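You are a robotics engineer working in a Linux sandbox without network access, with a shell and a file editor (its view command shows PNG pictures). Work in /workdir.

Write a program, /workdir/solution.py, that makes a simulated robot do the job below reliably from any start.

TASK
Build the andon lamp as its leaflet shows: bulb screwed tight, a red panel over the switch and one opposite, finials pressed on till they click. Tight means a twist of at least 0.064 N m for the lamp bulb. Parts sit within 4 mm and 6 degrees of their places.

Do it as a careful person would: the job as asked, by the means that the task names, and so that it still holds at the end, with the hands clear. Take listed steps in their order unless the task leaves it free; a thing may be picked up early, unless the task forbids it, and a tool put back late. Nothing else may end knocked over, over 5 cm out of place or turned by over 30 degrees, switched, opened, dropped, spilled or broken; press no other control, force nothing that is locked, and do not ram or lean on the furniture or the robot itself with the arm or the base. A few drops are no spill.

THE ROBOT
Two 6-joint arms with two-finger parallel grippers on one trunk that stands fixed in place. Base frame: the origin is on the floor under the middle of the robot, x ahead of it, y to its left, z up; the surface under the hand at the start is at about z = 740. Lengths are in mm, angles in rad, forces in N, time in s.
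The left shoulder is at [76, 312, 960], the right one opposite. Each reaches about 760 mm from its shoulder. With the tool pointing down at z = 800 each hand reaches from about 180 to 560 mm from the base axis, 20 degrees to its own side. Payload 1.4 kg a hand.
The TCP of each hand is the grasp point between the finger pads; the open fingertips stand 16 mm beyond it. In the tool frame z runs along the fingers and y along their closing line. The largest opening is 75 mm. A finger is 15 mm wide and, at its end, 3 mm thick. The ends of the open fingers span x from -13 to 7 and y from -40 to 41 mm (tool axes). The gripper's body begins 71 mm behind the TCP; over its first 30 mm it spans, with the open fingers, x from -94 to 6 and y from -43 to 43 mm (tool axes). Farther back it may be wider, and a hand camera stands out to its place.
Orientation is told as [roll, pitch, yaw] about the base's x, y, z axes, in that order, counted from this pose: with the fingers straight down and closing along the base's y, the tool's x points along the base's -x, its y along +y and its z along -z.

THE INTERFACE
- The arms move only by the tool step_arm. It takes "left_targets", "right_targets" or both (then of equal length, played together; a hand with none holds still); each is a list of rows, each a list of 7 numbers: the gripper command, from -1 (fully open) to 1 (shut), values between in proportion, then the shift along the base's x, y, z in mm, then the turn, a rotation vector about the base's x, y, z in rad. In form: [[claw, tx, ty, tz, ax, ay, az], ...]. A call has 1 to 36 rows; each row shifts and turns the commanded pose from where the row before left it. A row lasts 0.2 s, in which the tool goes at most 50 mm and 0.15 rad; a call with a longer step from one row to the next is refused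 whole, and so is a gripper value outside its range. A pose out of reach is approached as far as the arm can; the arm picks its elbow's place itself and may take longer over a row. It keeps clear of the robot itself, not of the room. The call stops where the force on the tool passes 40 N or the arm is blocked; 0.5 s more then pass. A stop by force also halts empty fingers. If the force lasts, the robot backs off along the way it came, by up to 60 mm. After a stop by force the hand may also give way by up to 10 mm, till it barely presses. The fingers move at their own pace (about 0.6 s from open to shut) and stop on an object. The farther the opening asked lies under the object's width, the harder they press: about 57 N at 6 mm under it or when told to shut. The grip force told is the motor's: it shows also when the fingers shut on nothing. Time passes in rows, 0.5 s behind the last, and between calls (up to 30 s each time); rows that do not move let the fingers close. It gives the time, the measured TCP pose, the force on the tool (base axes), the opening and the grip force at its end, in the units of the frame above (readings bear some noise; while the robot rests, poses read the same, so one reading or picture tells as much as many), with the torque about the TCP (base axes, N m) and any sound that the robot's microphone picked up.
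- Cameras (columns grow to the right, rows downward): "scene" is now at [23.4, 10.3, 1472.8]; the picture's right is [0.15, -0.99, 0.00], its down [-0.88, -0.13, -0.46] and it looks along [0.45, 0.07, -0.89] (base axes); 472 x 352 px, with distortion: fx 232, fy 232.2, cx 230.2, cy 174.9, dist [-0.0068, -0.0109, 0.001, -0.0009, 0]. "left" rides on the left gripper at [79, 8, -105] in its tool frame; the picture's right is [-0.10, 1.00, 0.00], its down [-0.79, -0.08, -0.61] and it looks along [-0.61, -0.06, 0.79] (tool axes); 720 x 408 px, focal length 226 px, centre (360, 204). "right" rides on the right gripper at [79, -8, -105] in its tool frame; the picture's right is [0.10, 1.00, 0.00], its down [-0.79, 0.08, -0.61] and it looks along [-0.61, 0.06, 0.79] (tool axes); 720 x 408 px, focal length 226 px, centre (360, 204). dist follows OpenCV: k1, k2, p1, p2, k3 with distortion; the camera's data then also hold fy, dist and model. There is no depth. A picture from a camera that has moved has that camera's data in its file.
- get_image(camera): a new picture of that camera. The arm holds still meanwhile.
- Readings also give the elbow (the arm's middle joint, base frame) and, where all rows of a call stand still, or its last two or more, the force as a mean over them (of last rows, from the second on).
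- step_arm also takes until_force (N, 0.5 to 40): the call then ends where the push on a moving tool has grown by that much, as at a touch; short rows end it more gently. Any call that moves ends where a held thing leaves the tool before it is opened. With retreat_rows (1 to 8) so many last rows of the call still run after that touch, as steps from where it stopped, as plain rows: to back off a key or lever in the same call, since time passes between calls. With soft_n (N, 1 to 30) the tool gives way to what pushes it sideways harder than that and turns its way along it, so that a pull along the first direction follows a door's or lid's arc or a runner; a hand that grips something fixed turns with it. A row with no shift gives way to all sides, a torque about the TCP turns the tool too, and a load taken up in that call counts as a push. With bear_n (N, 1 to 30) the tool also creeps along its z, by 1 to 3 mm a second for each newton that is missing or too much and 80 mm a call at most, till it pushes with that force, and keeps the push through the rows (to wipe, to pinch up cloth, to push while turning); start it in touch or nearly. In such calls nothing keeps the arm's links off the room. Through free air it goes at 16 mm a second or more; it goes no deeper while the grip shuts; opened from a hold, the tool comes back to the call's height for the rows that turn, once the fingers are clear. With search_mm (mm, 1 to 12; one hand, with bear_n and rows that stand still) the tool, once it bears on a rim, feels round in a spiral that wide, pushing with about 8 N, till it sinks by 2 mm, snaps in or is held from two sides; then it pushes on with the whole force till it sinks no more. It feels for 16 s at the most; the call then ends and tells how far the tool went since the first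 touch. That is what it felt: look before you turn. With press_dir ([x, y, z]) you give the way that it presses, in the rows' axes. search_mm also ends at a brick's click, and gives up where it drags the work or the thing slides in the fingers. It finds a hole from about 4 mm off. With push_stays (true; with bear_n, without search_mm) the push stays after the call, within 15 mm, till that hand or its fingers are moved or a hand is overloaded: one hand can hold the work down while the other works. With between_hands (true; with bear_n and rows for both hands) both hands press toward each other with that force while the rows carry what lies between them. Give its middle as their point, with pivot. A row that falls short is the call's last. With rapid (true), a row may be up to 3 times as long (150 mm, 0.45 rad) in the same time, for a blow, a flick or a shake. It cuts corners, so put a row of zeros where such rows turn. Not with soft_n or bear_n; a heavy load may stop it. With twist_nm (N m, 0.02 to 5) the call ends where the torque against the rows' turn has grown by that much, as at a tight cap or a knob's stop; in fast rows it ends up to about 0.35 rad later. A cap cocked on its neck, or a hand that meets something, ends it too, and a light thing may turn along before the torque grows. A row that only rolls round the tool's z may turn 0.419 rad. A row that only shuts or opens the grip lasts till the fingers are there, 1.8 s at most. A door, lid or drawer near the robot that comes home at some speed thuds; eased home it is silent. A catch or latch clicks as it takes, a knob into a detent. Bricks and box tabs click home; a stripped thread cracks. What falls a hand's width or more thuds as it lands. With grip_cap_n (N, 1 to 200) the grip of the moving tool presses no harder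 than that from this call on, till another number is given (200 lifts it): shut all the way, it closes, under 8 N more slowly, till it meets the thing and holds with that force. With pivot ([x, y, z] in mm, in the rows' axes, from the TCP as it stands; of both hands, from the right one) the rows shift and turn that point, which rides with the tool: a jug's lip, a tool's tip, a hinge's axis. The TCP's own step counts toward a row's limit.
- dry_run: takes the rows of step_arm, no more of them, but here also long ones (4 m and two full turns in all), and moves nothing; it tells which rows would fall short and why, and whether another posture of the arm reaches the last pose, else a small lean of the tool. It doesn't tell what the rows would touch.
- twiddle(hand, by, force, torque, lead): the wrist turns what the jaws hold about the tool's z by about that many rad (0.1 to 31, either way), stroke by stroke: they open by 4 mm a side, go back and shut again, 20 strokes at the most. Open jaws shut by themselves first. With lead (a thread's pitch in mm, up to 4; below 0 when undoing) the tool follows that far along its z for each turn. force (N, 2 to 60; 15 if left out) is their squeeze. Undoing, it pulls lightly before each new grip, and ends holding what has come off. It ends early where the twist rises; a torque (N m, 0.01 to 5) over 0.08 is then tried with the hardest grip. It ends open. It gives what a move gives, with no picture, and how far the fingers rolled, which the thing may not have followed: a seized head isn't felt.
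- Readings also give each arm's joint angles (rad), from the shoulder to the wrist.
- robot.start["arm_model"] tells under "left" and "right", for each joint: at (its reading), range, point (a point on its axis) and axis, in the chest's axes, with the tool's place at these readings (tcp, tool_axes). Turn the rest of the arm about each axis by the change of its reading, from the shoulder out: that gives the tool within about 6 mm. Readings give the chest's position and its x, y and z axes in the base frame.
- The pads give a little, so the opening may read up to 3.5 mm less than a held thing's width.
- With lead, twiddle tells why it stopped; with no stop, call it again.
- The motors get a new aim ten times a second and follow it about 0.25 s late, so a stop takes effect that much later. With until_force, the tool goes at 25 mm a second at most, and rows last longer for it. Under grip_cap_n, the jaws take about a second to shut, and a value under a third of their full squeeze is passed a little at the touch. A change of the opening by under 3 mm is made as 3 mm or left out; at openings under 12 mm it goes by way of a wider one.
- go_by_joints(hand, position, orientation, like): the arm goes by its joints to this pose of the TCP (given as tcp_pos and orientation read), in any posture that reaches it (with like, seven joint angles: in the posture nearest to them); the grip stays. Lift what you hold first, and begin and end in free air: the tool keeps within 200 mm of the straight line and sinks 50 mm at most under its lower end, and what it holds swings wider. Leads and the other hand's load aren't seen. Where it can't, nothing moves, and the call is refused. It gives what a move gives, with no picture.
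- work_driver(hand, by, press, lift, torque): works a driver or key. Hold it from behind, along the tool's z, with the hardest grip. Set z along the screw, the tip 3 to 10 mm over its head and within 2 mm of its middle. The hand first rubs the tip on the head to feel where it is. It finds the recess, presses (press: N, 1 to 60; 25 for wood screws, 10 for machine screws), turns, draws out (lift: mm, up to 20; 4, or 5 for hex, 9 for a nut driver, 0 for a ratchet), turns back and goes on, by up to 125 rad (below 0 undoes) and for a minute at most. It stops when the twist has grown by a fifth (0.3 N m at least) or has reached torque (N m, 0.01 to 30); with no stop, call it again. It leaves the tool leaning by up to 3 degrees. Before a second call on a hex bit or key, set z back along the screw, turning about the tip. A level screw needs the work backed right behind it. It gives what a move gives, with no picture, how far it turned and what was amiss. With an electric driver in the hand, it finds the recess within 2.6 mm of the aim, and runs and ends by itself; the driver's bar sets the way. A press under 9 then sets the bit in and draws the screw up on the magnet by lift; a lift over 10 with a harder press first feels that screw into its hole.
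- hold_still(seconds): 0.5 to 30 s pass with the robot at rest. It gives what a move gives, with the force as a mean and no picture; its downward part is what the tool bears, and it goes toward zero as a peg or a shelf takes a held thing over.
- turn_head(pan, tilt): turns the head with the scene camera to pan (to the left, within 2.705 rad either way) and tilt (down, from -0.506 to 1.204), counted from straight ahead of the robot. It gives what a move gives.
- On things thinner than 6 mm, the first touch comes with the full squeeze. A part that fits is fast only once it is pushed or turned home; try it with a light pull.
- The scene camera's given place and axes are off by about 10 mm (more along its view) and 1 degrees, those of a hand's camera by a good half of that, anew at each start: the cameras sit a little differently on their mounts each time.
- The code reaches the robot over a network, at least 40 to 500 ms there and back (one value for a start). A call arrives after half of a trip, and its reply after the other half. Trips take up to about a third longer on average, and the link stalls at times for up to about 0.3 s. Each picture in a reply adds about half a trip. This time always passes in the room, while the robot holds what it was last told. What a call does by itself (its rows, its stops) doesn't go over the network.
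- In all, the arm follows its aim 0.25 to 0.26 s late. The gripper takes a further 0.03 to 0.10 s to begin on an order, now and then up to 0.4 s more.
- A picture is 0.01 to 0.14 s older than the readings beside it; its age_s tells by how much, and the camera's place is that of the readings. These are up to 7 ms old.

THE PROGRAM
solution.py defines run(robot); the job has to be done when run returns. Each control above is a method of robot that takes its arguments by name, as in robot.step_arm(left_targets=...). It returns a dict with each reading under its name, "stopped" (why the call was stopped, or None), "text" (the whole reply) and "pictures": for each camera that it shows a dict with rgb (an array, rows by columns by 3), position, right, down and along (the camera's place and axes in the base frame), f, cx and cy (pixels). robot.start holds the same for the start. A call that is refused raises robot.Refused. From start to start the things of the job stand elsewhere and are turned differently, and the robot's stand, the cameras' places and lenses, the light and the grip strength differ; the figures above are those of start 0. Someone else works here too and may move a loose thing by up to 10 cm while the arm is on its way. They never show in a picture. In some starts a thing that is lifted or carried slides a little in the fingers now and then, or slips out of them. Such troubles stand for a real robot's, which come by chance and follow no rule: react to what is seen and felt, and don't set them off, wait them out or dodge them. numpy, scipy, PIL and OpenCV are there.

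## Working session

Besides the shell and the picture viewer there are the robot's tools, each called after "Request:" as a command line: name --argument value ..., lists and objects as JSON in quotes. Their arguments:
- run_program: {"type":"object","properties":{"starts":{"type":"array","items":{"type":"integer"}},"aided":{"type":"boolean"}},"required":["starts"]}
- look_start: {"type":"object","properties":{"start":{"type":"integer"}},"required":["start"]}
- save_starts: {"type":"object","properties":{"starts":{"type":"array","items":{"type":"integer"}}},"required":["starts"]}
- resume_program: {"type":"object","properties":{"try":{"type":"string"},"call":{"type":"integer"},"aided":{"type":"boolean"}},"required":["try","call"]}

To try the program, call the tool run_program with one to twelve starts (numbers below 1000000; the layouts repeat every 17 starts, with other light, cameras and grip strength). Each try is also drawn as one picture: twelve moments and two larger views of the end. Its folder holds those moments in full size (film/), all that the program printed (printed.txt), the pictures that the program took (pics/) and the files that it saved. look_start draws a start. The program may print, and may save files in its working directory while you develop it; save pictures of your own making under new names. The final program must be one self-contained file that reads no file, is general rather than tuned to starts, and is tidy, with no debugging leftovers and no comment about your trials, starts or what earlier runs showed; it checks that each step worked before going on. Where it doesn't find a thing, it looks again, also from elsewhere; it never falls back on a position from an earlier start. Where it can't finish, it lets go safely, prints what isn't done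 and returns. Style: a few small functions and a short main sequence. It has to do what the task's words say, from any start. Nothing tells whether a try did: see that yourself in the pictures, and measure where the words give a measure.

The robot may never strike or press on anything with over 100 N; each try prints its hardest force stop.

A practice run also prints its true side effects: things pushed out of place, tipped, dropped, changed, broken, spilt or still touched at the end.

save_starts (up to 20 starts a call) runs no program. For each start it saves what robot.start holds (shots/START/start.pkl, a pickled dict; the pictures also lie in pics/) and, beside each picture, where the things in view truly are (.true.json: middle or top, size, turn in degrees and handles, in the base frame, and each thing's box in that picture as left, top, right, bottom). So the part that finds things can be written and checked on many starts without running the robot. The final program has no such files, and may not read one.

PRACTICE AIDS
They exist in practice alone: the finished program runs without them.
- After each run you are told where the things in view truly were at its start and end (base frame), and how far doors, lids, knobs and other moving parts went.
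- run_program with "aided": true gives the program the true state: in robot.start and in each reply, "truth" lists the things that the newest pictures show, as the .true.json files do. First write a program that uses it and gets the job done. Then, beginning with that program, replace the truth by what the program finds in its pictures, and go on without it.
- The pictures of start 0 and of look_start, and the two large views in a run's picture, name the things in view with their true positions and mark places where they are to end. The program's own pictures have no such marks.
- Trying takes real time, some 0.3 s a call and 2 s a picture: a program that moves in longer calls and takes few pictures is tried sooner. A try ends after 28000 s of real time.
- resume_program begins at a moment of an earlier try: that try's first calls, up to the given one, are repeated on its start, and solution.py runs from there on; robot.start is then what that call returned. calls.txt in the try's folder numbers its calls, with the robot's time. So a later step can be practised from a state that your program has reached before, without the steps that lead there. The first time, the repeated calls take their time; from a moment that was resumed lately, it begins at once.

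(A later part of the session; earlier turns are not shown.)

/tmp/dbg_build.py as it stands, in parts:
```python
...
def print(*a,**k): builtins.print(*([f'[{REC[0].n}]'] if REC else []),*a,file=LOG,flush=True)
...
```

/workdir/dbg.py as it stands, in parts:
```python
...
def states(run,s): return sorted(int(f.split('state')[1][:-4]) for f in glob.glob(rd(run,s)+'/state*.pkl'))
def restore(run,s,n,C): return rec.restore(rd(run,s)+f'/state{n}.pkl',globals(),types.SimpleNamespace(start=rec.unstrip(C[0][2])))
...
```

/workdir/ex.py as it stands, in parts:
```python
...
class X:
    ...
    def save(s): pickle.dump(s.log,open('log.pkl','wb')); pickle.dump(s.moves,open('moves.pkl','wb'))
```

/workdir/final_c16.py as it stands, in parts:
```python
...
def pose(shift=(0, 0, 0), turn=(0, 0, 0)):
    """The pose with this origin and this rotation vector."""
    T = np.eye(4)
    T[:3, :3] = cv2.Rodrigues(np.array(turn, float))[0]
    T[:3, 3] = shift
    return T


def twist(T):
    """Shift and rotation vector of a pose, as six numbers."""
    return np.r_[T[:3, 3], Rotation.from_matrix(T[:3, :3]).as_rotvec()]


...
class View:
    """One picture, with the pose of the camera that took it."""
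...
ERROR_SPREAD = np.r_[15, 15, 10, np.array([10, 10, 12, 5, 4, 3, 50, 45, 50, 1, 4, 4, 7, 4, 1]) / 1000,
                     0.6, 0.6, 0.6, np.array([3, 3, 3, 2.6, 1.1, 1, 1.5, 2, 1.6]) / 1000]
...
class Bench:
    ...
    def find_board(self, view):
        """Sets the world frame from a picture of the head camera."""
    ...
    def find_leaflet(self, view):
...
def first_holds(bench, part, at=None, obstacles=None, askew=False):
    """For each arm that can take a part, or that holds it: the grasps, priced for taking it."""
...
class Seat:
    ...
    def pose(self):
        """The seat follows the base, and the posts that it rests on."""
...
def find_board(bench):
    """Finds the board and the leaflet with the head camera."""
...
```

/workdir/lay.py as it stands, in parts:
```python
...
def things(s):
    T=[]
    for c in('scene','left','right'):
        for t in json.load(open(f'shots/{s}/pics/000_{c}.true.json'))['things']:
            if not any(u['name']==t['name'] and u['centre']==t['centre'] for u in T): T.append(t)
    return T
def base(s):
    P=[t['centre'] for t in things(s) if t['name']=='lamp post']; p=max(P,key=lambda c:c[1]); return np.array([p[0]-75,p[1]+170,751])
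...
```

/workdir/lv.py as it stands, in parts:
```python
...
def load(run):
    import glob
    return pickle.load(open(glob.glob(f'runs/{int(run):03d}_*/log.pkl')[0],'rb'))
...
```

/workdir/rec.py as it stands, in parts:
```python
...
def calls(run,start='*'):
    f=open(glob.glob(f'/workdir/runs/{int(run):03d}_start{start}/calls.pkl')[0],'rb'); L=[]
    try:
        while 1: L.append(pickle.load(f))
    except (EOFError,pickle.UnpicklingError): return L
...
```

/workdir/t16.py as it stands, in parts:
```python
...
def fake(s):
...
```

```bash
cd /workdir && cat toy.py; cat exp.py; cat src/h_find.py; sed -n 1,80p src/i_detect.py
```

```text
"""offline kinematic stand-in: python toy.py START [drop=N] [move=N]"""
import runpy,os,sys,types,pickle,json,time
os.chdir('/workdir'); import t16,lay; from dev import *
def render(cam,f,c,size,bodies):
    W,H=size; Zb=np.full((H,W),1e4,np.float32); im=np.zeros((H,W,3),np.float32)+COLOURS['room']; cols=np.array(list(COLOURS.values()),np.float32); up=inv(cam)[:3,2]
    light=unit(up+.35*inv(cam)[:3,0]+.2*inv(cam)[:3,1])
    for sh,T in bodies:
        T=inv(cam)@T
        for pl,co,m in zip(sh.planes_at(T).astype(np.float32),apply(T,sh.corners),sh.material):
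            if (co[:,2]<1).all(): continue
            uv=c+f*co[:,:2]/np.maximum(co[:,2:],1); lo,hi=(uv.min(0),uv.max(0)+2) if (co[:,2]>1).all() else (np.zeros(2),np.array(size))
            x0,y0=np.clip(lo,0,size).astype(int); x1,y1=np.clip(hi,0,size).astype(int)
            if x1<=x0 or y1<=y0: continue
            pl=np.unique(pl,axis=0); u=((np.arange(x0,x1)-c[0])/f).astype(np.float32)[None,None]; v=((np.arange(y0,y1)-c[1])/f).astype(np.float32)[None,:,None]
            sl=pl[:,0,None,None]*u+pl[:,1,None,None]*v+pl[:,2,None,None]+np.float32(1e-9); r=-pl[:,3,None,None]/sl; e=np.where(sl<0,r,-1e9); near=e.max(0)
            hit=(near<np.where(sl>0,r,1e9).min(0))&(near>1)&(near<Zb[y0:y1,x0:x1])
            if hit.any(): Zb[y0:y1,x0:x1][hit]=near[hit]; im[y0:y1,x0:x1][hit]=cols[m]*np.exp(.35*(pl[e[:,hit].argmax(0),:3]@light-1))[:,None]
    return (cv2.GaussianBlur(im,(0,0),.7)+np.random.normal(0,1.5,im.shape)).clip(0,255).astype(np.uint8)
class Toy:
    class Refused(Exception): pass
    def __init__(s,n,opt):
        s.b=t16.fake(n); s.st=pickle.load(open(f'shots/{n}/start.pkl','rb')); s.t=0; s.opt=opt; s.rng=np.random.default_rng(n); s.picks=0; s.turned=0
        while sum(t.kind=='finial' for t in s.b.things)<4:
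            p=np.r_[s.rng.uniform(-190,60),s.rng.uniform(-200,90),9.1]
            if s.b.obstacles().gaps(p[None])[0]>40: s.b.things.append(Thing('finial',pose(p)))
        for a in s.b.arms: a.read(s.st); a.errors[ZERO][3:]=s.rng.normal(0,.03,3); a.cmd=links(a.side,a.q)[2]
        s.seats=lamp_seats(s.b.base); s.start={**s.reply(),'pictures':{c:s.pic(c) for c in('left','right','scene')}}
    def reply(s,stopped=None,text=''):
        r=dict(stopped=stopped,text=text,time=s.t)
        for a in s.b.arms:
            T=links(a.side,a.q)[2]; r.update({a.name+'_tcp_pos':T[:3,3],a.name+'_orientation':Rotation.from_matrix((T@TOOL_DOWN)[:3,:3]).as_euler('xyz'),a.name+'_grip_width':a.width,a.name+'_ft_force':[0,0,0],a.name+'_torque':[0,0,0],a.name+'_gripper_force':0})
        return r
    def pic(s,c):
        bodies=s.b.bodies()+[x for a in s.b.arms for x in s.b.arm_bodies(a) if x[0] is not BRACKET or a.name!=c]+[(a.held.shape,a.tool@a.held.pose) for a in s.b.arms if a.held]; p=dict(s.st['pictures'][c]); p.pop('dist',0); a=s.b.arms[c=='right']
        if c=='scene': told=View(p).told; cam=a.stand@told
        else: cam=a.tool@a.mount; told=links(a.side,a.q)[2]@a.mount; p.update(right=told[:3,0],down=told[:3,1],along=told[:3,2],position=told[:3,3])
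        p['rgb']=render(cam,p['f'],np.array([p['cx'],p['cy']])-.5,p['rgb'].shape[1::-1],bodies); return p
    def get_image(s,camera): return {**s.reply(),'pictures':{camera:s.pic(camera)}}
    def turn_head(s,**k): return s.reply()
    def twiddle(s,**k): return s.reply(text='the twist rose')
    def rest(s,t):
        if t.kind=='base': return
        for seat in s.seats:
            for G in alike(t.kind,seat.local) if seat.kind==t.kind else []:
                G=s.b.base.pose@G; g=gap(G,t.pose)
                if norm(g[:2])<3 and norm(g[3:])<.2 and g[2]<seat.entry: t.pose=raised(G,-7*(t.kind=='bulb')*min(s.turned/19,1)); t.sat=1; print('   TOY seated',t.kind,g[:3]); return
        R=max(LOOKS[t.kind][1],key=lambda R:abs(R[2,:3]@t.pose[2,:3])) if t.kind not in('bulb','post') else None
        if t.kind in('bulb','post') or t.kind=='finial' and t.pose[2,2]<.8: T=pose(turn=np.arctan2(t.pose[1,2],t.pose[0,2])*Z)@ON_END
        else:
            k=abs(t.pose[2,:3]).argmax(); d=t.pose[:3,k]*np.sign(t.pose[2,k]); T=pose(turn=unit(np.cross(d,Z))*np.arccos(d[2].clip(-1,1)))@t.pose
        h=t.pose[2,3]; T[:3,3]=t.pose[:3,3]; t.pose=raised(T,ground(T[:3,3])-apply(T,t.shape.points)[:,2].min()); print('   TOY put down',t.kind,t.pose[:3,3],'fell %.0f'%(h-t.pose[2,3]))
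    def step_arm(s,**k):
        a=s.b.arms['right_targets' in k]; rows=k[a.name+'_targets']; s.t+=.2*len(rows)+.9; assert 0<len(rows)<=36; worst=9
        if 'twist_nm' in k:
            s.turned+=abs(sum(r[6] for r in rows))
            if s.turned>19:
                for t in s.b.things:
                    if t.kind=='bulb': t.down=1
                return s.reply('the torque grew')
        for r in rows:
            assert norm(r[1:4])<=50 and norm(r[4:])<=.15,r
            a.cmd=nudged(a.cmd,np.array(r[1:])); a.q=joint_angles(a.side,a.cmd); w=OPEN*(1-r[0])/2
            if reach_left(a.q)<-.07: print('   TOY out of reach',a.q)
            if a.held and w>a.width+1: t=a.held; t.pose=a.tool@t.pose; a.held=None; s.rest(t)
            if not a.held:
                if w<1<a.width:
                    for t in s.b.things[::-1]:
                        if t.kind in HOLDS and norm((t.pose-a.tool)[:3,3])<120:
                            x,y,z=apply(inv(a.tool)@t.pose,skin(t.shape,3)).T; m=(abs(x)<7)&(z<16)&(z>-5)&(abs(y)<a.width/2)
                            if m.sum()>3: a.held=t; t.pose=pose(-Y*(y[m].max()+y[m].min())/2)@inv(a.tool)@t.pose; w=np.ptp(y[m])-1; s.picks+=1; s.since=0; break
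                a.width=w
            if not a.held: worst=min(worst,arm_clearance(a,a.q[None],s.b.obstacles(),a.width+2)[0]) if len(rows)<8 or r is rows[-1] else worst
        if worst<-2.5: print('   TOY hand overlaps by %.1f'%worst)
        if a.held:
            s.since+=1
            if s.picks==s.opt.get('drop') and s.since==3: t=a.held; t.pose=pose([-120,-60*a.side,50])@pose(turn=[0,0,1]); a.held=None; a.width=0; s.rest(t); return s.reply('the thing left the tool')
            if a.held.kind=='finial' and getattr(a.held,'sat',0) and s.since==4: return {**s.reply(),'heard':'snap'}
        return s.reply()
if __name__=='__main__':
    n=int(sys.argv[1]); r=Toy(n,{a.split('=')[0]:int(a.split('=')[1]) for a in sys.argv[2:]}); d=f'/tmp/toy{n}'; os.makedirs(d,exist_ok=True); os.chdir(d)
    G=runpy.run_path(os.environ.get('PROG','/workdir/solution.py')); G['STIFFNESS'][:]*=1e6; G['run'](r)
    print('TOY END',sum(any(t.kind==s.kind and norm((t.pose-r.b.base.pose@s.local)[:3,3])<8 for t in r.b.things) for s in r.seats),'of 19','t=%.0f'%r.t)


# ---------------------------------------------------------------- looking round

def ground(points):
    """Height of the board or the table under points."""
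    x, y = points[..., 0], points[..., 1]
    return np.where((x > FELT[0][0] - 3) & (x < FELT[0][1] + 3) & (abs(y) < FELT[1][1] + 3), 0.0, TABLE_TOP)


def floor_grid(bench, step, centre, radius):
    """Points just over the places round a centre where a part may lie."""
    points = np.mgrid[-270:235:step, -540:600:step, 0:1].reshape(3, -1).T.astype(float)
    points = points[norm(points[:, :2] - centre[:2], axis=1) < radius]
    points[:, 2] = ground(points) + 10
    for leaflet in (t for t in bench.things if t.kind == "leaflet"):
        x, y, _ = apply(inv(leaflet.pose), points).T
        points = points[(x < 0) | (abs(y) > 215)]
    return points


def insight(view, camera, points, bodies):
    """How well a camera would show the points, from 0 where they are hidden to 1 where they are near."""
    seen = apply(inv(camera), points)
    uv = view.project(seen)
    shown = view.holds(uv, 10) & (seen[:, 2] > 30)
    shown[shown] = view.cast(bodies, uv[shown])[0] > seen[shown, 2] - 2
    return shown * (1 - np.exp(-(320 / np.maximum(seen[:, 2], 150)) ** 4))


def viewpoints(bench, arm, points, wish, distance):
    """Reachable, roomy joint angles from which the hand camera looks at the points that are wished for."""
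    n = 3000
    turns = spin(2, RANDOM.uniform(-np.pi, np.pi, n)) @ spin(1, RANDOM.normal(0, 0.4, n))
    tools = turns @ spin(0, RANDOM.normal(0, 0.3, n)) @ TOOL_DOWN
    spot = arm.mount[:3, 3] + np.outer(RANDOM.uniform(*distance, n), [-0.25, 0, 0.97])
    tools[:, :3, 3] = points[RANDOM.choice(len(points), n, p=wish / wish.sum())] - apply_each(tools, spot)
    q, reach = arm.angles(tools)
    q = q[(reach > 0.08) & (tools[:, 2, 3] > distance[0] - 115)][:150]
    return q[arm_clearance(arm, q, Obstacles(bench.bodies(), ROOMY), arm.width) >= ROOMY]


def best_viewpoint(bench, arms, points, wish, distance, liking):
    """The arm and joint angles with which a hand camera shows most of the points that are wished for."""
    best, wanted = (0, None, None), wish > 0.05 * wish.max()
    for arm in arms:
        hand = [(shape, inv(arm.mount) @ T) for shape, T in arm.hand()]
        change = abs(bench.other(arm).q - PARKED).max() > 0.1
        for q in viewpoints(bench, arm, points, wish, distance)[:40]:
            camera = arm.frames(q)[2] @ arm.mount
            bodies = [(shape, inv(camera) @ T) for shape, T in bench.bodies(bench.loose())] + hand
            worth = wish[wanted] @ insight(arm.lens, camera, points[wanted], bodies) * liking(camera[:3, 3])
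            worth /= 1 + 0.1 * abs(q - arm.q).max() + 0.4 * change
            if worth > best[0]:
                best = worth, arm, q
    return best[1:]


# ---------------------------------------------------------------- finding loose parts

UPRIGHT, ON_SIDE, ON_END, UPSIDE_DOWN = (pose(turn=np.pi / 2 * t) for t in (0 * X, X, Y, 2 * X))
# For each kind of part: its main material, and the ways in which it can lie.
LOOKS = {
    "battery": ("green", [UPRIGHT, pose(turn=0.55 * X), ON_SIDE, ON_END]),
    "holder": ("white", [UPRIGHT, ON_SIDE, UPSIDE_DOWN]),
    "bulb": ("glass", [ON_END, pose(turn=2.1 * Y)]),
    "plain rail": ("dark", [UPRIGHT, ON_SIDE]),
    "lipped rail": ("light", [UPRIGHT, ON_SIDE, UPSIDE_DOWN]),
    "finial": ("brass", [UPRIGHT, ON_END]),
    "post": ("post", [ON_END]),
    "red panel": ("red", [ON_SIDE]),
    "cream panel": ("cream", [ON_SIDE]),
}
ROUND, REVERSIBLE = ("bulb", "finial"), ("battery", "plain rail")
HUES = np.array([[1, -1, 0], [0, -1, 1], [1 / 3, 1 / 3, 1 / 3]], np.float32).T
WARMTH = np.array([0.025, -0.045, -0.04])
SURE, LIKELY, POSSIBLE = 0.42, 0.3, 0.15
LYING_FLAT = np.array([3, 3, 0.3, 0.005, 0.005, 0.12])
LYING_ASLANT = np.array([3, 3, 3, 0.12, 0.12, 0.12])


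def coarse_grid(view):
    return np.mgrid[2:view.size[1]:4, 2:view.size[0]:4][::-1].transpose(1, 2, 0)


def mask(view, bodies):
    """For every fourth pixel, the depth up to which a part would show apart from the bodies, and their material."""
    uv = coarse_grid(view)
    depth, _, material, _ = view.cast(bodies, uv.reshape(-1, 2))
    low = apply(view.pose, view.rays(uv.reshape(-1, 2)) * depth[:, None])[:, 2] < 1
    floor = low & np.isin(material, [MATERIAL[name] for name in ("felt", "table", "light")])
    depth = np.where(floor, depth + 25, depth - 45).reshape(uv.shape[:2])
    return cv2.erode(depth, np.ones((2, 2))), material.reshape(uv.shape[:2])


def study(bench, view):
    """Prepares a picture for finding parts: masks what stands there anyway, and takes colours against the felt."""
    view.open, material = mask(view, view.sees(bench.bodies(bench.loose())) + view.others)
    view.depth = view.open
    colour, usual = np.log(view.smooth(0.7) + 25), LOG_COLOUR[MATERIAL["felt"]]
    felt = colour[2::4, 2::4][material == MATERIAL["felt"]]
    felt = np.percentile(felt, 55, axis=0) if len(felt) > 50 else usual
    view.tint = (colour - felt.astype(np.float32)) @ HUES
    view.palette = (np.minimum(LOG_COLOUR - usual + felt, np.log(275)) - felt) @ HUES
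    return view


def likeness(view, tint, material):
    """How much colours look like a material, from 0 to 1, in plain light, in glare or in light thrown back by wood."""
    mean = view.palette[MATERIAL[material]]
    glare = 0.25 * (view.palette[MATERIAL["white"]] - mean)
    spread = [0.04, 0.04, 0.12 if mean[2] > 0 else 0.22] + np.array([0.2, 0.2, 0.1]) * abs(mean)
    cover = np.diag(spread ** 2) + np.outer(glare, glare) + np.outer(WARMTH, WARMTH)
    off = (tint - (mean + 0.3 * glare).astype(np.float32)) @ np.linalg.cholesky(inv(cover)).astype(np.float32)
    return 1 / (1 + np.einsum("...i,...i", off, off) / 6) ** 2


def probe(view, points):
    """Colours at points[n, m] of the world, and the weight of each: zero where it is hidden."""
    seen = apply(inv(view.pose).astype(np.float32), points.astype(np.float32))
    uv = view.project(seen).astype(np.float32)
    cell = (uv / 4).astype(int)
    depth = view.depth[cell[..., 1].clip(0, len(view.depth) - 1), cell[..., 0].clip(0, view.depth.shape[1] - 1)]
    z = np.maximum(seen[..., 2], 1)
    weight = (view.holds(uv) & (z > 30) & (z < depth)) * np.minimum(view.f / z, 1.5)
    return np.concatenate([cv2.remap(view.tint, rows, None, cv2.INTER_LINEAR)
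                           for rows in np.array_split(uv, len(uv) // 30000 + 1)]), weight


def resting(kind, rest):
    """A part lying on z = 0 in one of its ways."""
    T = LOOKS[kind][1][rest]
    return raised(T, -apply(T, SHAPES[kind].points)[:, 2].min())


@functools.cachecat: exp.py: No such file or directory
```

```bash
cd /workdir && cat t16.py | head -40; cat dat.py dev.py | head -80; cat hooks.py; cat x11.py; cat t102.py; ls shots | tr '\n' ' '; python - <<'E'
from PIL import Image
d='runs/038_start152/pics/'
names=['664_right','666_right','670_right','677_right','685_right','699_right']
W=Image.new('RGB',(1440,408*3))
for i,n in enumerate(names):
    W.paste(Image.open(d+n+'.png').convert('RGB'),(720*(i%2),408*(i//2)))
W.save('v/a.png')
E
```

```text
from dat import *
def fake(s):
    st=pickle.load(open(f'shots/{s}/start.pkl','rb')); b=Bench(types.SimpleNamespace(start=st)); v=View(st['pictures']['scene']); O=pose(-lay.base(s))
    for a in b.arms: a.stand=O; a.q=a.aim=PARKED
    if not b.find_board(v): v.pose=O@v.told
    for a in b.arms: a.stand=O; a.errors[9]=float(os.environ.get('J4',0))
    b.find_leaflet(v)
    for t in [t for t in lay.things(s) if 'finial' not in t['name']]+pickle.load(open('/workdir/finials.pkl','rb'))[s]:
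        k=NAMES[t['name']]
        if k=='post' or 'panel' in k: continue
        T=pose(np.array(t['centre'])-lay.base(s),np.radians(t['yaw'])*Z)
        if t['tilt']>60: T=T@pose(turn=np.radians(t['tilt'])*(X if 'rail' in k else Y))
        elif t['tilt']>25: T=T@pose(turn=-np.radians(t['tilt'])*X*np.sign(np.sin(np.radians(t['yaw'])))*-1)
        else: T=raised(T,max(0,-Obstacles([(SHAPES[k],np.eye(4)) for k in ("table","board")]).clearance(SHAPES[k],T[None],4)[0]))
        b.things.append(Thing(k,T)); b.things[-1].rest=0
    return b
if __name__=='__main__':
  for s in map(int,sys.argv[1:]):
    b=fake(s); o=''; t0=time.time()
    for seat in lamp_seats(b.base)[:-3]:
        parts=[t for t in b.things if t.kind==seat.kind and not t.seated]
        opts=[first_holds(b,p) for p in parts[:2]]
        pl,p=min([(seat.best_move(b,p,op),p) for p,op in zip(parts,opts)],key=lambda a:a[0].cost)
        if np.isfinite(pl.cost):
            g=pl.hold['tool']; tl=lambda T:round(np.degrees(np.arccos(-(T@g)[2,2].clip(-1,1))))
            if pl.cost>8 or len(sys.argv)<3: o+=f' {p.kind[:3]}:{pl.arm.name[0]}{pl.cost:.0f}({tl(p.pose)},{tl(pl.goal)})'
        else: o+=f" {p.kind[:3].upper()}:--{''.join(a.name[0] for op in opts for a,_ in op)}"
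        p.pose=seat.local; p.seated=True; seat.part=p
    print(s,lay.base(s)[:2],'%.0fs'%(time.time()-t0),o,flush=True)
from dev import *
import rec,lay,types
NAMES={'battery pack':'battery','bulb holder':'holder','lamp bulb':'bulb','brass finial':'finial','plain rail':'plain rail','lipped rail':'lipped rail','lamp post':'post','red lamp panel':'red panel','cream lamp panel':'cream panel'}
RUNS={int(d.split('start')[1]):int(d[5:8]) for d in glob.glob('runs/00[7-8]_*')}
def bench(s):
    """replays the survey data of a start: bench, head view, hand views, truth (world)"""
    C=rec.calls(RUNS[s],s); L=pickle.load(open(glob.glob(f'runs/{RUNS[s]:03d}_start{s}/log.pkl')[0],'rb'))
    b=Bench(types.SimpleNamespace(start=rec.unstrip(C[0][2]))); V=[]; truth=[]
    hv=View(rec.unstrip([c for c in C if c[1].get('camera')=='scene'][-1][2])['pictures']['scene']); b.find_board(hv); b.find_leaflet(hv); hv.others=[]; hv.tag='head'
    for l in L['log']:
        a=b.arms[l['arm']=='right']; a.mount=l['mount']; a.q=l['q']; a.width=l['width']; b.other(a).q=PARKED
        v=View(rec.unstrip(C[l['n']][2])['pictures'][a.name]); T=a.tool; b.look(a,view=v); v.innov=gap(T,a.tool); v.tag=l['tag']; v.arm=a.name; V.append(v)
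    for c in C:
        for t in c[2].get('truth') or []:
            p=np.array(t['centre'])-lay.base(s); k=NAMES.get(t['name'],t['name'])
            if not any(u[0]==k and norm(u[1]-p)<8 for u in truth): truth.append((k,p,t['yaw'],t['tilt']))
    return b,hv,V,truth
def get(s):
    return bench(s)
if __name__=='__main__':
    ims={'bulb':[],'finial':[]}; I=[]
    for s in RUNS:
        b,hv,V,truth=bench(s); I+=[v.innov for v in V if v.tag=='near']
        print(s,[(t[1].tolist(),t[3]) for t in truth if t[0]=='finial'],set(t[0] for t in truth)-set(NAMES.values()))
        for v in V:
            for k,p,yaw,tilt in truth:
                c=apply(inv(v.pose),p); uv=v.project(c)
                if k in ims and c[2]>20 and v.holds(uv,25) and v.cast(v.others,uv[None])[1][0]<0:
                    r=(48 if k=='bulb' else 20)*v.f/c[2]; M=np.array([[-r/110,0,uv[0]+r],[0,-r/110,uv[1]+r]])
                    ims[k].append((c[2],cv2.warpAffine(v.rgb,M,(220,220),flags=cv2.INTER_CUBIC|cv2.WARP_INVERSE_MAP)))
    print(np.std(I,0)*[1,1,1,1e3,1e3,1e3])
    sheet([i for k in ims for _,i in sorted(ims[k],key=lambda a:a[0])[:(6 if k=='bulb' else 12)]],6)
import glob,json,pickle,time,sys,os
for _f in sorted(glob.glob('/workdir/src/[a-y]_*.py')): exec(compile(open(_f).read(),_f,'exec'))
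from lv import load,sheet,zoom
np.set_printoptions(precision=2,suppress=True,linewidth=200)
def overlay(view,bodies,others=(),s=2,box_=None,gamma=.8,flip=True,spacing=4):
    im=cv2.resize((255*(view.rgb/255.)**gamma).astype(np.uint8),None,fx=s,fy=s,interpolation=cv2.INTER_CUBIC)
    o=Outline(view,list(bodies),list(others),spacing)
    if len(o):
        uv=o.pixels([T for _,T in bodies]); off,tr=o.measure(uv,2.)
        for p,f,t,w in zip(uv,off,tr,o.weight):
            c=(0,255,255) if (abs(f)<.8 and t>.3) else (255,0,255)
            q=(p+.5)*s-.5
            cv2.circle(im,(int(q[0]*16),int(q[1]*16)),int((16 if w>.5 else 8)*max(1,s/3)),c,-1,cv2.LINE_AA,4)
    if flip and view.size[0]>700: im=np.ascontiguousarray(im[::-1,::-1])
    if box_ is not None: im=im[int(box_[1]*s):int(box_[3]*s),int(box_[0]*s):int(box_[2]*s)]
    return im
def truth_pose(t): return pose(t['centre'],[0,0,np.radians(t['yaw'])])
import sys,os,time; sys.path.insert(0,'/workdir')
import rec
np.set_printoptions(precision=1,suppress=True,linewidth=200)
def said(reply):
    return ' | '.join(l for l in reply['text'].split('\n') if not l.startswith(('time','left','right','chest','head pan','truth')))[:260]
def checkpoint(bench,steps):
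    bench.left=len(steps)
    if not steps or len(steps)>21: return
    what=f"{steps[0][3].kind} {steps[0][3].local[:2, 3]}" if len(steps)<20 else steps[0][0]
    n=bench.robot.n; print(f'== {what} call {n} t={max(a.reply["time"] for a in bench.arms):.0f} cpu={time.process_time():.0f}',flush=True)
    rec.dump((bench,bench.seats),f'state{n}.pkl',globals())
    if len(steps)<=STOP: raise SystemExit
STOP=-1
def keep(bench,part,views,found):
    import copy
    b=copy.copy(bench); b.overview=None; b.arms=[]; b.seats=[]; V=[copy.copy(v) for v in views]
    for v in V: v.tint=None; v.rgb=cv2.imencode('.png',v.rgb)[1]
    rec.dump((b,part,V,found,found and true(part.kind,found.pose[:3,3])),f'exam{bench.robot.n}.pkl',globals())
def report(bench):
    print('== end',f't={max(a.reply["time"] for a in bench.arms):.0f} cpu={time.process_time():.0f}',sum(bool(s.part) for s in bench.seats))
    builtins.print('filled',sum(bool(s.part and s.fast) for s in bench.seats),'of 19')
def resume(bench):
    import glob
    now=bench.robot.start['time']
    if now<1: return bench
    C=[]
    for f in glob.glob(f'/workdir/runs/*_start{START}/state*.pkl'):
        d,n=f[:-4].split('/state')
        if os.path.exists(d+'/calls.txt') and d!=os.getcwd():
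            t=[float(l.split()[1]) for l in open(d+'/calls.txt') if l.split()[0]==n]
            if t: C.append((round(abs(t[0]-now),0),-int(d.split('/')[-1][:3]),f,int(n)))
    _,_,f,n=min(C); bench.robot.n=n; print('resumed',f,min(C)[0])
    b,old=rec.restore(f,globals(),bench.robot); b.seats=lamp_seats(b.base)
    for k,v in bench.__dict__.items(): b.__dict__.setdefault(k,v)
    for a,new in zip(b.arms,bench.arms):
        for k,v in new.__dict__.items(): a.__dict__.setdefault(k,v)
    for t in b.things:
        for k,v in bench.base.__dict__.items(): t.__dict__.setdefault(k,v)
    for s,o in zip(b.seats,old): s.part,s.fast=o.part,getattr(o,"fast",s.fast)
    return b
import builtins,traceback
LOG=open('log.txt','w')
def print(*a,**k): builtins.print(*([f'[{REC[0].n}]'] if REC else []),*a,file=LOG,flush=True)
REC=[]
def mm(g): return g*[1,1,1,1e3,1e3,1e3]
START=int(os.getcwd().split('start')[-1]) if 'start' in os.getcwd() else 0
NAMES={'battery pack':'battery','bulb holder':'holder','lamp bulb':'bulb','brass finial':'finial','plain rail':'plain rail','lipped rail':'lipped rail','lamp post':'post','red lamp panel':'red panel','cream lamp panel':'cream panel'}
def true(kind,p):
    """true place less p, yaw, tilt"""
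    r=REC[0]
    if not r.truth: return ''
    if not hasattr(true,'base'):
        import lay; d=os.getcwd(); os.chdir('/workdir'); true.base=lay.base(START%17); os.chdir(d)
    c=[(np.array(t['centre'])-true.base-p,t['yaw'],t['tilt']) for t in r.truth if NAMES.get(t['name'])==kind]
    return min(c,key=lambda c:norm(c[0])) if c else ''

def run(robot):
    bench = Bench(robot)
    steps = [("calibrate the cameras", 2, calibrate), ("find the board", 2, find_board)]
    steps += [("get a hand's bearings", 6, get_bearings, arm) for arm in bench.arms]
    for step in steps: persist(bench, *step)
    for k in range(2):
        for arm in bench.arms: glance(bench, np.array([[-50., 100 * arm.side, 10], [50, 0, 10], [-100, 0, 10]]), np.ones(3), (185, 300), [arm])
    panels = [t for t in bench.things if 'panel' in t.kind]
    for part in panels[START % 2:][:1] + panels[:2][::-1]:
        opts = first_holds(bench, part)
        opts = [o for o in opts if o[0].name == 'right'] or opts if START % 3 == 0 else opts
        move = best_move(bench, part, opts, part.pose[None], LIFT)
        if move.cost < 30: break
    arm = move.arm
    print('TAKE', arm.name, part.kind, move.cost, move.hold['middle'], (part.pose @ move.hold['tool'])[:3, 2])
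    take(bench, move)
    home = arm.q
    def own():
        bench.travel(arm, home)
        view = bench.look(arm); view = bench.look(arm)
        e = true(part.kind, (arm.tool @ arm.taken)[:3, 3])
        print('OWN', e, 'panel x', (arm.tool @ arm.taken)[:3, 0], 'z', (arm.tool @ arm.taken)[:3, 2] * 1000)
        rec.dump((bench, arm, view, e), f'own{bench.robot.n}.pkl', globals())
    own()
    for k in range(5):
        try:
            bench.travel(arm, showing_stance(bench, arm))
            view = bench.head_view()
            rec.dump((bench, arm, view), f'show{bench.robot.n}.pkl', globals())
            measure_panel(bench, arm, view)
            print('  q', arm.q, true(part.kind, (arm.tool @ arm.taken)[:3, 3]))
        except Setback as s: print('SETBACK', s)
        if k in (1, 4): own()
    print('== end', max(a.reply["time"] for a in bench.arms), time.process_time())
from dbg import *
for s in (102,103,121):
    C=rec.calls(36,s); f=sorted(glob.glob(rd(36,s)+'/own*.pkl'))[0]
    b,arm,view,e=rec.restore(f,globals(),types.SimpleNamespace(start=rec.unstrip(C[0][2])))
    t=time.time(); q=showing_stance(b,arm); T=arm.frames(q)[2]@arm.held.pose; print(q,T[:3,3],T[:3,1],time.time()-t)
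0 1 10 11 12 13 14 15 16 2 3 4 5 6 7 8 9 
```

View /workdir/v/a.png

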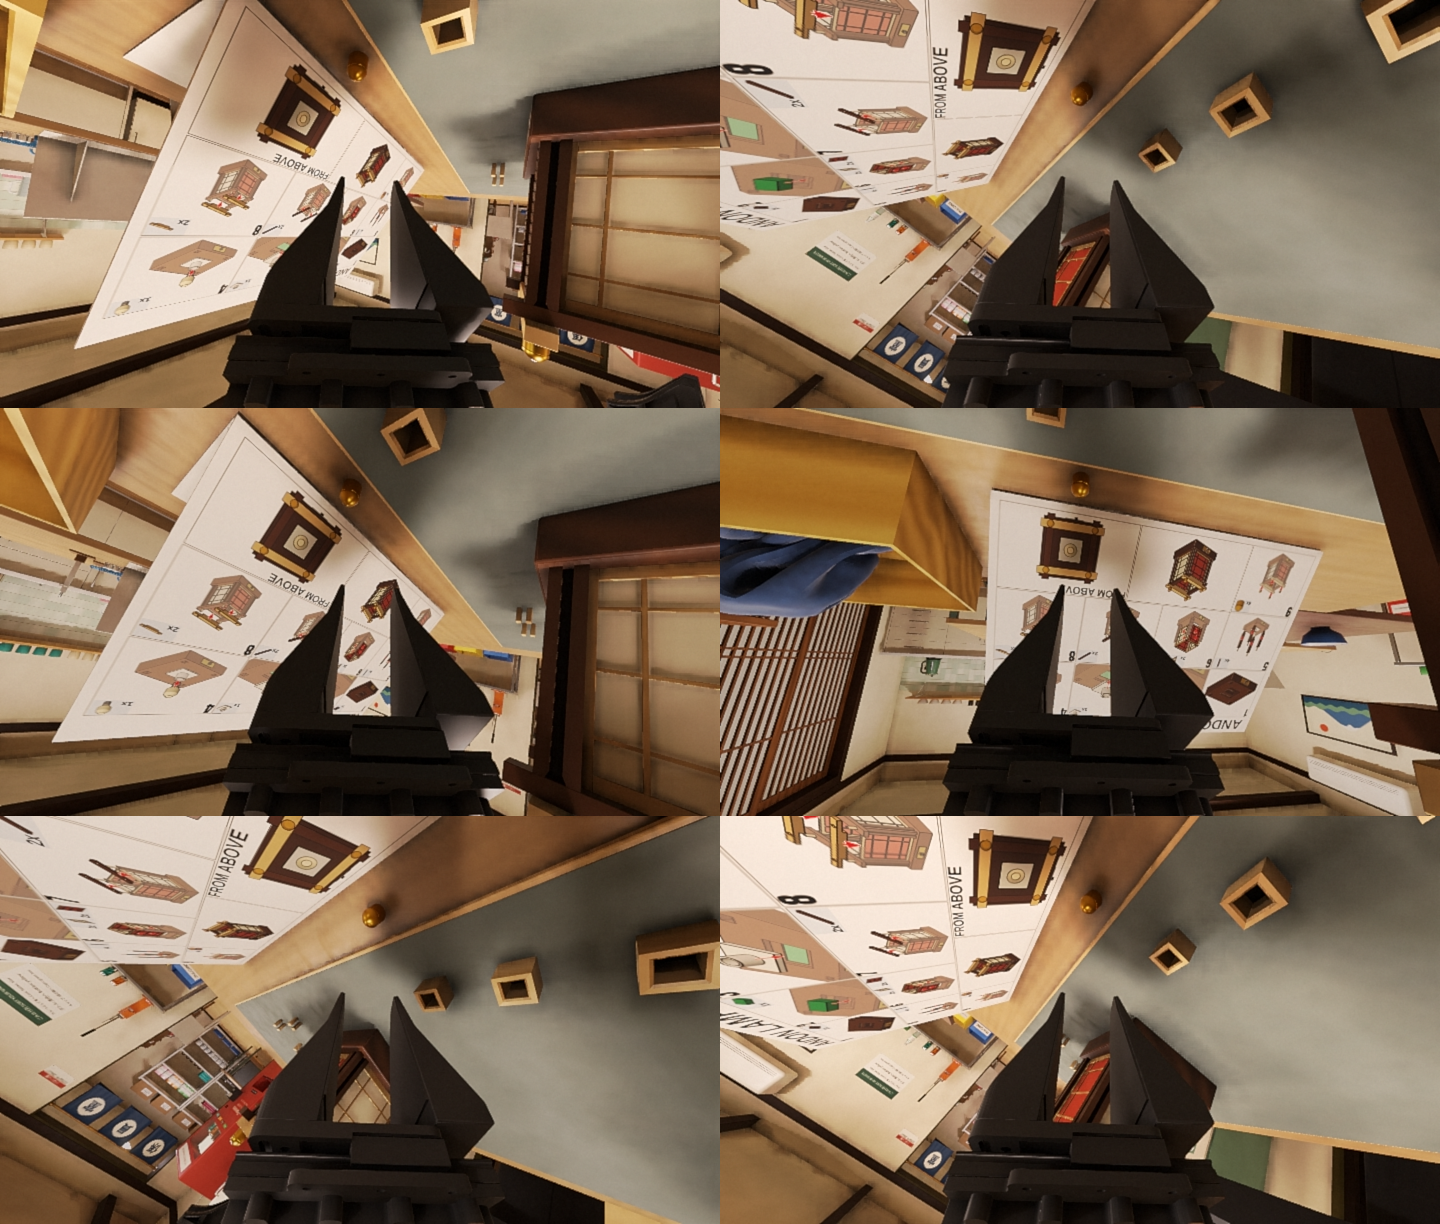

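```bash
cd /workdir && cat > t103.py <<'E'
from t16 import *
b=fake(16)
print(lay.base(16))
for t in b.things:
    if t.kind in('finial','leaflet'): print(t.kind,t.pose[:3,3],twist(t.pose)[3:])
E
python t103.py; ls runs | awk -F'start' '{ if ($2%17==16) print $0}' | tr '\n' ' '; grep -n "move finial\|found finial\|Setback\|base \[" runs/037_start135/log.txt | head -30;  grep -n "move finial\|found finial\|Setback" runs/03[2-4]_start118/log.txt | head -30; cat runs/038_start152/printed.txt | head -3; head -c 600 runs/038_start152/pics/000_scene.json
```

```text
[490. 150. 751.]
leaflet [189.74 -10.69 -11.  ] [ 0.    0.   -0.03]
finial [ 152.  -138.    -1.9] [0.   0.   0.26]
finial [-175.  -250.     9.1] [-0.   -0.   -2.29]
008_start16 025_start84 026_start84 027_start84 028_start84 029_start101 034_start118 037_start135 038_start152 24:[54]   found finial [-175. -250.    9.] 0 0.62 (array([326.7, 112.2, -11.1]), 15.0, 0)
27:[59]   found finial [ 40. -95.   9.] 0 0.7 (array([111.8, -43. , -11.1]), 15.0, 0)
30:[63]   found finial [ -40. -418.    9.] 0 0.71 (array([191.7, 279.9, -11.2]), 15.0, 0)
33:[67]   found finial [ 152. -138.   -2.] 0 0.55 (array([ 0.2,  0. , -0.2]), 15.0, 0)
43:[82]   base [-42.8   0.7  26.8] [-38.2   2.2  34.4]
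52:[101]   move finial left 6.6 [ 151.1 -137.8   -1.9] to [-55.5 386.4   9.1] 0 [40. 40.] 16.0
311:[487]   move finial left 2.0 [-53.6 387.2   9.2] to [ 13.2  61.6 192.6] None [15. 15.] 16.0
338:[520]   move finial left 2.4 [-174.9 -250.1    9.2] to [ 18.  -50.  192.6] None [20. 20.] 16.0
366:[554]   move finial right 4.2 [ -39.6 -417.9    9.1] to [-93.9  53.6 192.6] None [45. 45.] 16.0
369:[562] Setback in the step to press on a finial: the right arm was stopped: stopped in row 7 (right hand): the force on the tool passed its limit at 40 N (the readings are from after the stop); the commanded pose is now the measured one.
372:[566]   move finial left 3.6 [ 40.4 -95.1   9.1] to [-97.   56.  192.6] None [10. 10.] 16.0
397:[600]   move finial right 2.8 [ -40.7 -417.5    9.1] to [-92.  -54.2 192.6] None [30. 30.] 16.0
26:[57]   found finial [-175. -250.    9.] 0 0.66 (array([ 0.1,  0.5, -0.2]), -131.0, 0)
29:[61]   found finial [ 39. -95.   9.] 0 0.42 (array([112.6, -42.8, -11.1]), 15.0, 0)
32:[65]   found finial [ -40. -418.    9.] 0 0.57 (array([191.6, 279.8, -11. ]), 15.0, 0)
35:[69]   found finial [ 151. -137.   -2.] 0 0.45 (array([-325.9, -112.6,   11. ]), -131.0, 0)
364:[528]   move finial left 2.0 [-174.9 -250.     9.2] to [ 11.8  60.4 192.6] None [15. 15.] 16.0
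392:[565]   move finial right 4.2 [ -39.2 -417.8    9. ] to [ 14.7 -50.8 192.6] None [50. 50.] 16.0
419:[601]   move finial left 4.4 [ 39.5 -95.3   9.2] to [-96.9  55.3 192.6] None [10. 10.] 16.0
441:[629]   move finial right 8.8 [ 150.5 -137.1   -1.9] to [-95.4 -54.4 192.6] None [40. 40.] 16.0
Setback in the step to make room: no hand finds a way to do it.
Setback in the step to make room: no hand finds a way to do it.
Setback in the step to make room: no hand finds a way to do it.
{"position": [17.4, 19.4, 1469.8], "right": [0.2925, -0.9563, 0.0], "down": [-0.87, -0.2661, -0.415], "along": [0.3969, 0.1214, -0.9098], "f": 259.9, "cx": 230.2, "cy": 174.9, "fy": 260.1, "dist": [-0.0068, -0.0109, 0.001, -0.0009, 0], "model": "radial", "age_s": 0.101}
```

```bash
cd /workdir && cat > t104.py <<'E'
from t16 import *
b=fake(16)
part=[t for t in b.things if t.kind=='finial'][0]
b.things=[t for t in b.things if t.kind!='post' or len(sys.argv)>1]
rng=np.random.default_rng(1)
for k in range(14):
    for a in b.arms: a.errors=rng.normal(0,1,30)*ERROR_SPREAD*(k>0)
    t=time.time(); o=[]
    for askew in (False,True):
        o.append({a.name[0]:(round(float(h['price'].min()),1),len(h)) for a,h in first_holds(b,part,askew=askew)})
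    print(k,[a.errors[[0,1,2,9]]*[1,1,1,1e3] for a in b.arms],o,round(time.time()-t,1),flush=True)
E
OMP_NUM_THREADS=1 python t104.py
```

```text
0 [array([0., 0., 0., 0.]), array([ 0., -0., -0.,  0.])] [{'l': (4.6, 3)}, {'l': (6.6, 23), 'r': (48.2, 2)}] 2.3
1 [array([ 0.81,  4.09, -9.82, 12.72]), array([13.14,  3.85, -0.95, 16.64])] [{'l': (6.3, 3)}, {'l': (8.3, 23)}] 1.0
2 [array([ 22.86, -22.87, -24.66, -25.3 ]), array([ 12.5 ,  -8.86, -10.56,  -0.08])] [{'l': (1.9, 3)}, {'l': (3.9, 23)}] 0.9
3 [array([ 7.4 ,  2.42, -9.32,  8.43]), array([ 7.52, -9.71, -2.39,  2.83])] [{'l': (3.4, 3)}, {'l': (5.4, 23), 'r': (48.0, 2)}] 1.0
4 [array([ 1.44, -2.68,  2.03, 16.24]), array([ -9.39,   5.  , -24.58,  31.35])] [{'l': (4.1, 3), 'r': (10.3, 3)}, {'l': (6.1, 23), 'r': (12.3, 14)}] 1.0
5 [array([-8.89, -2.37, -4.81, 47.6 ]), array([17.07,  0.24,  4.74, 13.05])] [{'l': (7.3, 3)}, {'l': (9.3, 23)}] 1.0
6 [array([10.12, 15.08, -7.36, 37.25]), array([10.23, 11.56, -1.12, 37.12])] [{'l': (4.4, 3)}, {'l': (6.4, 23)}] 1.0
7 [array([-2.09,  0.86, -2.03, 21.11]), array([13.69, -4.21,  0.38, 67.87])] [{'l': (4.6, 3)}, {'l': (6.6, 23)}] 1.0
8 [array([ -3.59,   7.66,  10.02, -41.03]), array([-19.61,  -9.18,  16.73, -53.36])] [{'l': (6.0, 3), 'r': (12.6, 6)}, {'l': (7.7, 23), 'r': (14.6, 33)}] 1.1
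9 [array([ 0.3 , 14.75, -9.66, 60.91]), array([ 5.98, 28.23,  6.85, 15.5 ])] [{'l': (7.2, 3)}, {'l': (9.2, 23)}] 1.0
10 [array([-12.82,  10.58,  18.96, -25.65]), array([ -4.94,  25.35, -18.83,   6.88])] [{'l': (8.6, 3)}, {'l': (10.6, 23)}] 0.9
11 [array([ -3.61, -31.82,   1.83,  -3.58]), array([-16.  ,  15.5 ,   4.65, -27.59])] [{'l': (3.5, 3), 'r': (45.6, 3)}, {'l': (5.5, 23), 'r': (12.0, 5)}] 1.0
12 [array([14.26, 25.99, -3.88, 46.16]), array([-17.87,   6.7 ,  11.99,   9.17])] [{'l': (6.4, 3), 'r': (9.8, 3)}, {'l': (8.4, 23), 'r': (11.8, 14)}] 1.0
13 [array([-4.03, 22.27, -3.01, 79.12]), array([-19.16,  -0.57,  -4.88, -10.02])] [{'l': (11.5, 3), 'r': (11.3, 3)}, {'l': (13.5, 20), 'r': (13.3, 22)}] 1.0
```

```bash
cd /workdir && cat > t105.py <<'E'
from t16 import *
from PIL import Image
def pic(f):
    p=json.load(open(f[:-4]+'.json')); p['rgb']=np.array(Image.open(f).convert('RGB')); return p
for d in sorted(glob.glob('runs/*_start*')):
    s=int(d.split('start')[1])
    if s%17==16 and int(d[5:8])>=29:
        f=sorted(glob.glob(d+'/pics/*_scene.png'))[1]
        for k in range(2):
            b=fake(16); b.things=[t for t in b.things if t.kind!='leaflet' and t.rest is None]; v=View(pic(f)); b.find_board(v); b.find_leaflet(v); T=b.things[-1].pose
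            print(d,T[:3,3],twist(T)[5],flush=True)
E
OMP_NUM_THREADS=1 python t105.py;  OMP_NUM_THREADS=1 python t104.py posts
```

```text
0 [array([0., 0., 0., 0.]), array([ 0., -0., -0.,  0.])] [{}, {}] 2.8
1 [array([ 0.81,  4.09, -9.82, 12.72]), array([13.14,  3.85, -0.95, 16.64])] [{}, {}] 1.4
2 [array([ 22.86, -22.87, -24.66, -25.3 ]), array([ 12.5 ,  -8.86, -10.56,  -0.08])] [{}, {}] 1.4
3 [array([ 7.4 ,  2.42, -9.32,  8.43]), array([ 7.52, -9.71, -2.39,  2.83])] [{}, {}] 1.3
4 [array([ 1.44, -2.68,  2.03, 16.24]), array([ -9.39,   5.  , -24.58,  31.35])] [{}, {}] 1.4
5 [array([-8.89, -2.37, -4.81, 47.6 ]), array([17.07,  0.24,  4.74, 13.05])] [{}, {}] 1.3
6 [array([10.12, 15.08, -7.36, 37.25]), array([10.23, 11.56, -1.12, 37.12])] [{}, {}] 1.5
7 [array([-2.09,  0.86, -2.03, 21.11]), array([13.69, -4.21,  0.38, 67.87])] [{}, {}] 1.5
8 [array([ -3.59,   7.66,  10.02, -41.03]), array([-19.61,  -9.18,  16.73, -53.36])] [{}, {}] 1.6
9 [array([ 0.3 , 14.75, -9.66, 60.91]), array([ 5.98, 28.23,  6.85, 15.5 ])] [{}, {}] 1.5
10 [array([-12.82,  10.58,  18.96, -25.65]), array([ -4.94,  25.35, -18.83,   6.88])] [{}, {}] 1.4
11 [array([ -3.61, -31.82,   1.83,  -3.58]), array([-16.  ,  15.5 ,   4.65, -27.59])] [{}, {}] 1.3
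12 [array([14.26, 25.99, -3.88, 46.16]), array([-17.87,   6.7 ,  11.99,   9.17])] [{}, {}] 1.2
13 [array([-4.03, 22.27, -3.01, 79.12]), array([-19.16,  -0.57,  -4.88, -10.02])] [{}, {}] 1.3Traceback (most recent call last):
  File "/workdir/t105.py", line 8, in <module>
    f=sorted(glob.glob(d+'/pics/*_scene.png'))[1]
      ~~~~~~~~~~~~~~~~~~~~~~~~~~~~~~~~~~~~~~~~^^^
IndexError: list index out of range
```

```bash
cd /workdir && sed -n 34,62p runs/037_start135/log.txt | cut -c1-200; sed -i 's/if s%17==16 and int(d\[5:8\])>=29:/if s%17==16 and len(glob.glob(d+"\/pics\/*_scene.png"))>1:/' t105.py; OMP_NUM_THREADS=1 python t105.py; cat > t106.py <<'E'
from dbg import *
for r,s in ((37,135),(34,118),(29,101)):
    C=rec.calls(r,s); b,_=restore(r,s,states(r,s)[0],C)
    for t in b.things:
        if t.kind=='leaflet': print(s,t.pose[:3,3],twist(t.pose)[5],[a.errors[:12]*np.r_[1,1,1,[1e3]*9] for a in b.arms])
E
python t106.py; sed -n 1,80p runs/038_start152/calls.txt | tr '\n' ';' | head -c 100
```

```text
[69]   examined finial [ 152. -138.   -2.] [(np.float64(0.72), 238)] (array([ 152., -138.,   -2.]), 0, True, 0, np.float64(0.98), np.float64(0.52), (array([ 0.2,  0.2, -0.1]), 15.0, 0))
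[71]   examined finial [ 152. -138.   -2.] [(np.float64(0.72), 238), (np.float64(0.61), 251)] (array([ 151., -138.,   -2.]), 0, True, 0, np.float64(0.98), np.float64(0.57), (array([ 0.9, -0.2, -0.1]),
[71]   panels [('r', np.float64(0.54)), ('r', np.float64(0.34)), ('c', np.float64(0.23)), ('c', np.float64(0.2))]
[71] == make room call 71 t=314 cpu=160
[75]   at grasp [-0.2  0.4  0.   4.7  2.3  3.7] [-1.7  0.5  0.1] 
[76]   shut 48.3 48.0 54.0 [-0.  -0.1 -0.   2.6  0.5  1.7] [-1.7  0.5  0.5]
[77]   slid [ -13.7   -1.6   -0.7  -11.9 -108.3    4.9] [ 6.8 -0.9  0.2] 48.3
[78]   slid [ -44.1    0.6   -1.    -9.1 -107.1   26.8] [4.5 0.1 0. ] 48.3
[81]   back [ 0.1  0.4 -4.3  2.1  4.9  0.3]
[82]   base [-42.8   0.7  26.8] [-38.2   2.2  34.4]
[82]   move post right 7.9 [  75. -170.   88.] to [-100.6 -307.5    9.3] 0 [55. 35.] 18.0
[86]   seen 0.84 392 [ 0.  -0.1 -0.1 -0.7  0.1 -0. ]
[88]   at grasp [ 0.  -0.6 -1.   1.2 -0.8 -2.3] [-1.  0.  0.] (array([-0. ,  0.1,  0.1]), -90.0, 0)
[89]   shut 18.4 18.5 54.1 [-0.1 -0.4 -0.9  1.2 -0.8 -2.3] [-0.5  0.2 -0.5]
[93]   grasp False 0.61 0.6 671 [ 0.1  0.1  0.1 -0.9 -0.2  3.7] [ 0.3 -0.1  1.3 44.  21.2 -0.2]
[97]   back [  1.1  -6.3  -4.1 -38.6   2.9   7.6]
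[99]   examined post [-101. -307.    9.] [(np.float64(0.68), 190)] (array([-101., -309.,    9.]), 0, True, 90, np.float64(0.63), np.float64(0.38), (array([-0.4,  1.1, -0.4]), 25.0, 90))
[101]   examined post [-101. -309.    9.] [(np.float64(0.68), 189), (np.float64(0.71), 173)] (array([-101., -308.,    9.]), 0, True, 90, np.float64(0.68), np.float64(0.42), (array([ 0. ,  0.5, -0.3]),
[101]   move finial left 6.6 [ 151.1 -137.8   -1.9] to [-55.5 386.4   9.1] 0 [40. 40.] 16.0
[105]   seen 0.64 72 [-0.2  0.1 -0.6 -0.4  0.6  0.1]
[107]   short [-0.7  1.3 -1.4  2.6  2.8 -1.8] [-2.   1.   0.6]
[108]   at grasp [ 1.3 -1.   2.1 -1.8 -7.5  4.3] [-5.3  2.6  0. ] (array([ 1.1, -0.3,  0.4]), 15.0, 0)
[109]   shut 14.6 15.6 54.0 [ 1.7 -1.2  2.  -1.8 -7.5  4.3] [-2.3  1.5  0.2]
[113]   grasp True 0.67 0.78 78 [-0.1  0.  -0.3 -0.1 -0.5  0. ] [ 0.5 -0.1 -0.6 -4.3 -8.2  0.2]
[117]   back [ 3.9  2.1 -0.9  3.  -7.9  3.4]
[119]   examined finial [-56. 386.   9.] [(np.float64(0.68), 155)] (array([-53., 387.,   9.]), 0, True, 0, np.float64(1.06), np.float64(0.63), (array([ 0.5,  0.9, -0.2]), -3.0, 0))
[121]   examined finial [-53. 387.   9.] [(np.float64(0.68), 156), (np.float64(0.59), 173)] (array([-54., 387.,   9.]), 0, True, 0, np.float64(1.09), np.float64(0.68), (array([ 0.6,  0.8, -0.2]), -3.0
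[121] == battery [0. 0.] call 121 t=541 cpu=264
[121]   move battery left 6.3 [ -60.8 -214.4    8.2] to [-37.9   2.1  31.3] None [5. 5.] 30.0
runs/034_start118 [189.81 -10.34 -11.  ] -0.02773152738590699
runs/034_start118 [189.88 -10.36 -11.  ] -0.027264353397436412
runs/037_start135 [188.37  -8.7  -11.  ] -0.03470669694637072
runs/037_start135 [188.39  -8.76 -11.  ] -0.03425981681221678
runs/038_start152 [189.34 -10.72 -11.  ] -0.028706156513205006
runs/038_start152 [189.39 -10.56 -11.  ] -0.029572427299979408
135 [188.15  -9.97 -11.  ] -0.03105602505251766 [array([-11.65,  17.92,   0.31,  -3.22,  -0.66,   1.35,  -0.87,  -0.07,   0.14,  39.02,  18.08,  46.38]), array([-20.69,  16.4 ,   3.67,  -2.63,  -3.65,  -2.7 ,   1.36,  -0.41,  -0.16, -21.16,   5.15,   4.82])]
118 [190.06 -10.25 -11.  ] -0.0275169503425651 [array([ 2.13,  8.58, -0.49, -1.6 ,  1.68,  0.78, -0.57,  0.19,  0.13, 32.7 ,  6.21, 26.56]), array([-10.82,   5.3 ,   3.64,  -0.94,  -2.12,  -2.8 ,   0.31,  -0.41,  -0.15, -19.27,  18.76,  21.92])]
1 3.5 s step_arm;2 3.8 s get_image;3 8.2 s step_arm;4 8.5 s get_image;5 9.6 s get_image;6 14.5 s steTraceback (most recent call last):
  File "/workdir/t106.py", line 3, in <module>
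    C=rec.calls(r,s); b,_=restore(r,s,states(r,s)[0],C)
  File "/workdir/rec.py", line 19, in calls
    f=open(glob.glob(f'/workdir/runs/{int(run):03d}_start{start}/calls.pkl')[0],'rb'); L=[]
           ~~~~~~~~~~~~~~~~~~~~~~~~~~~~~~~~~~~~~~~~~~~~~~~~~~~~~~~~~~~~~~~~~^^^
IndexError: list index out of range
```

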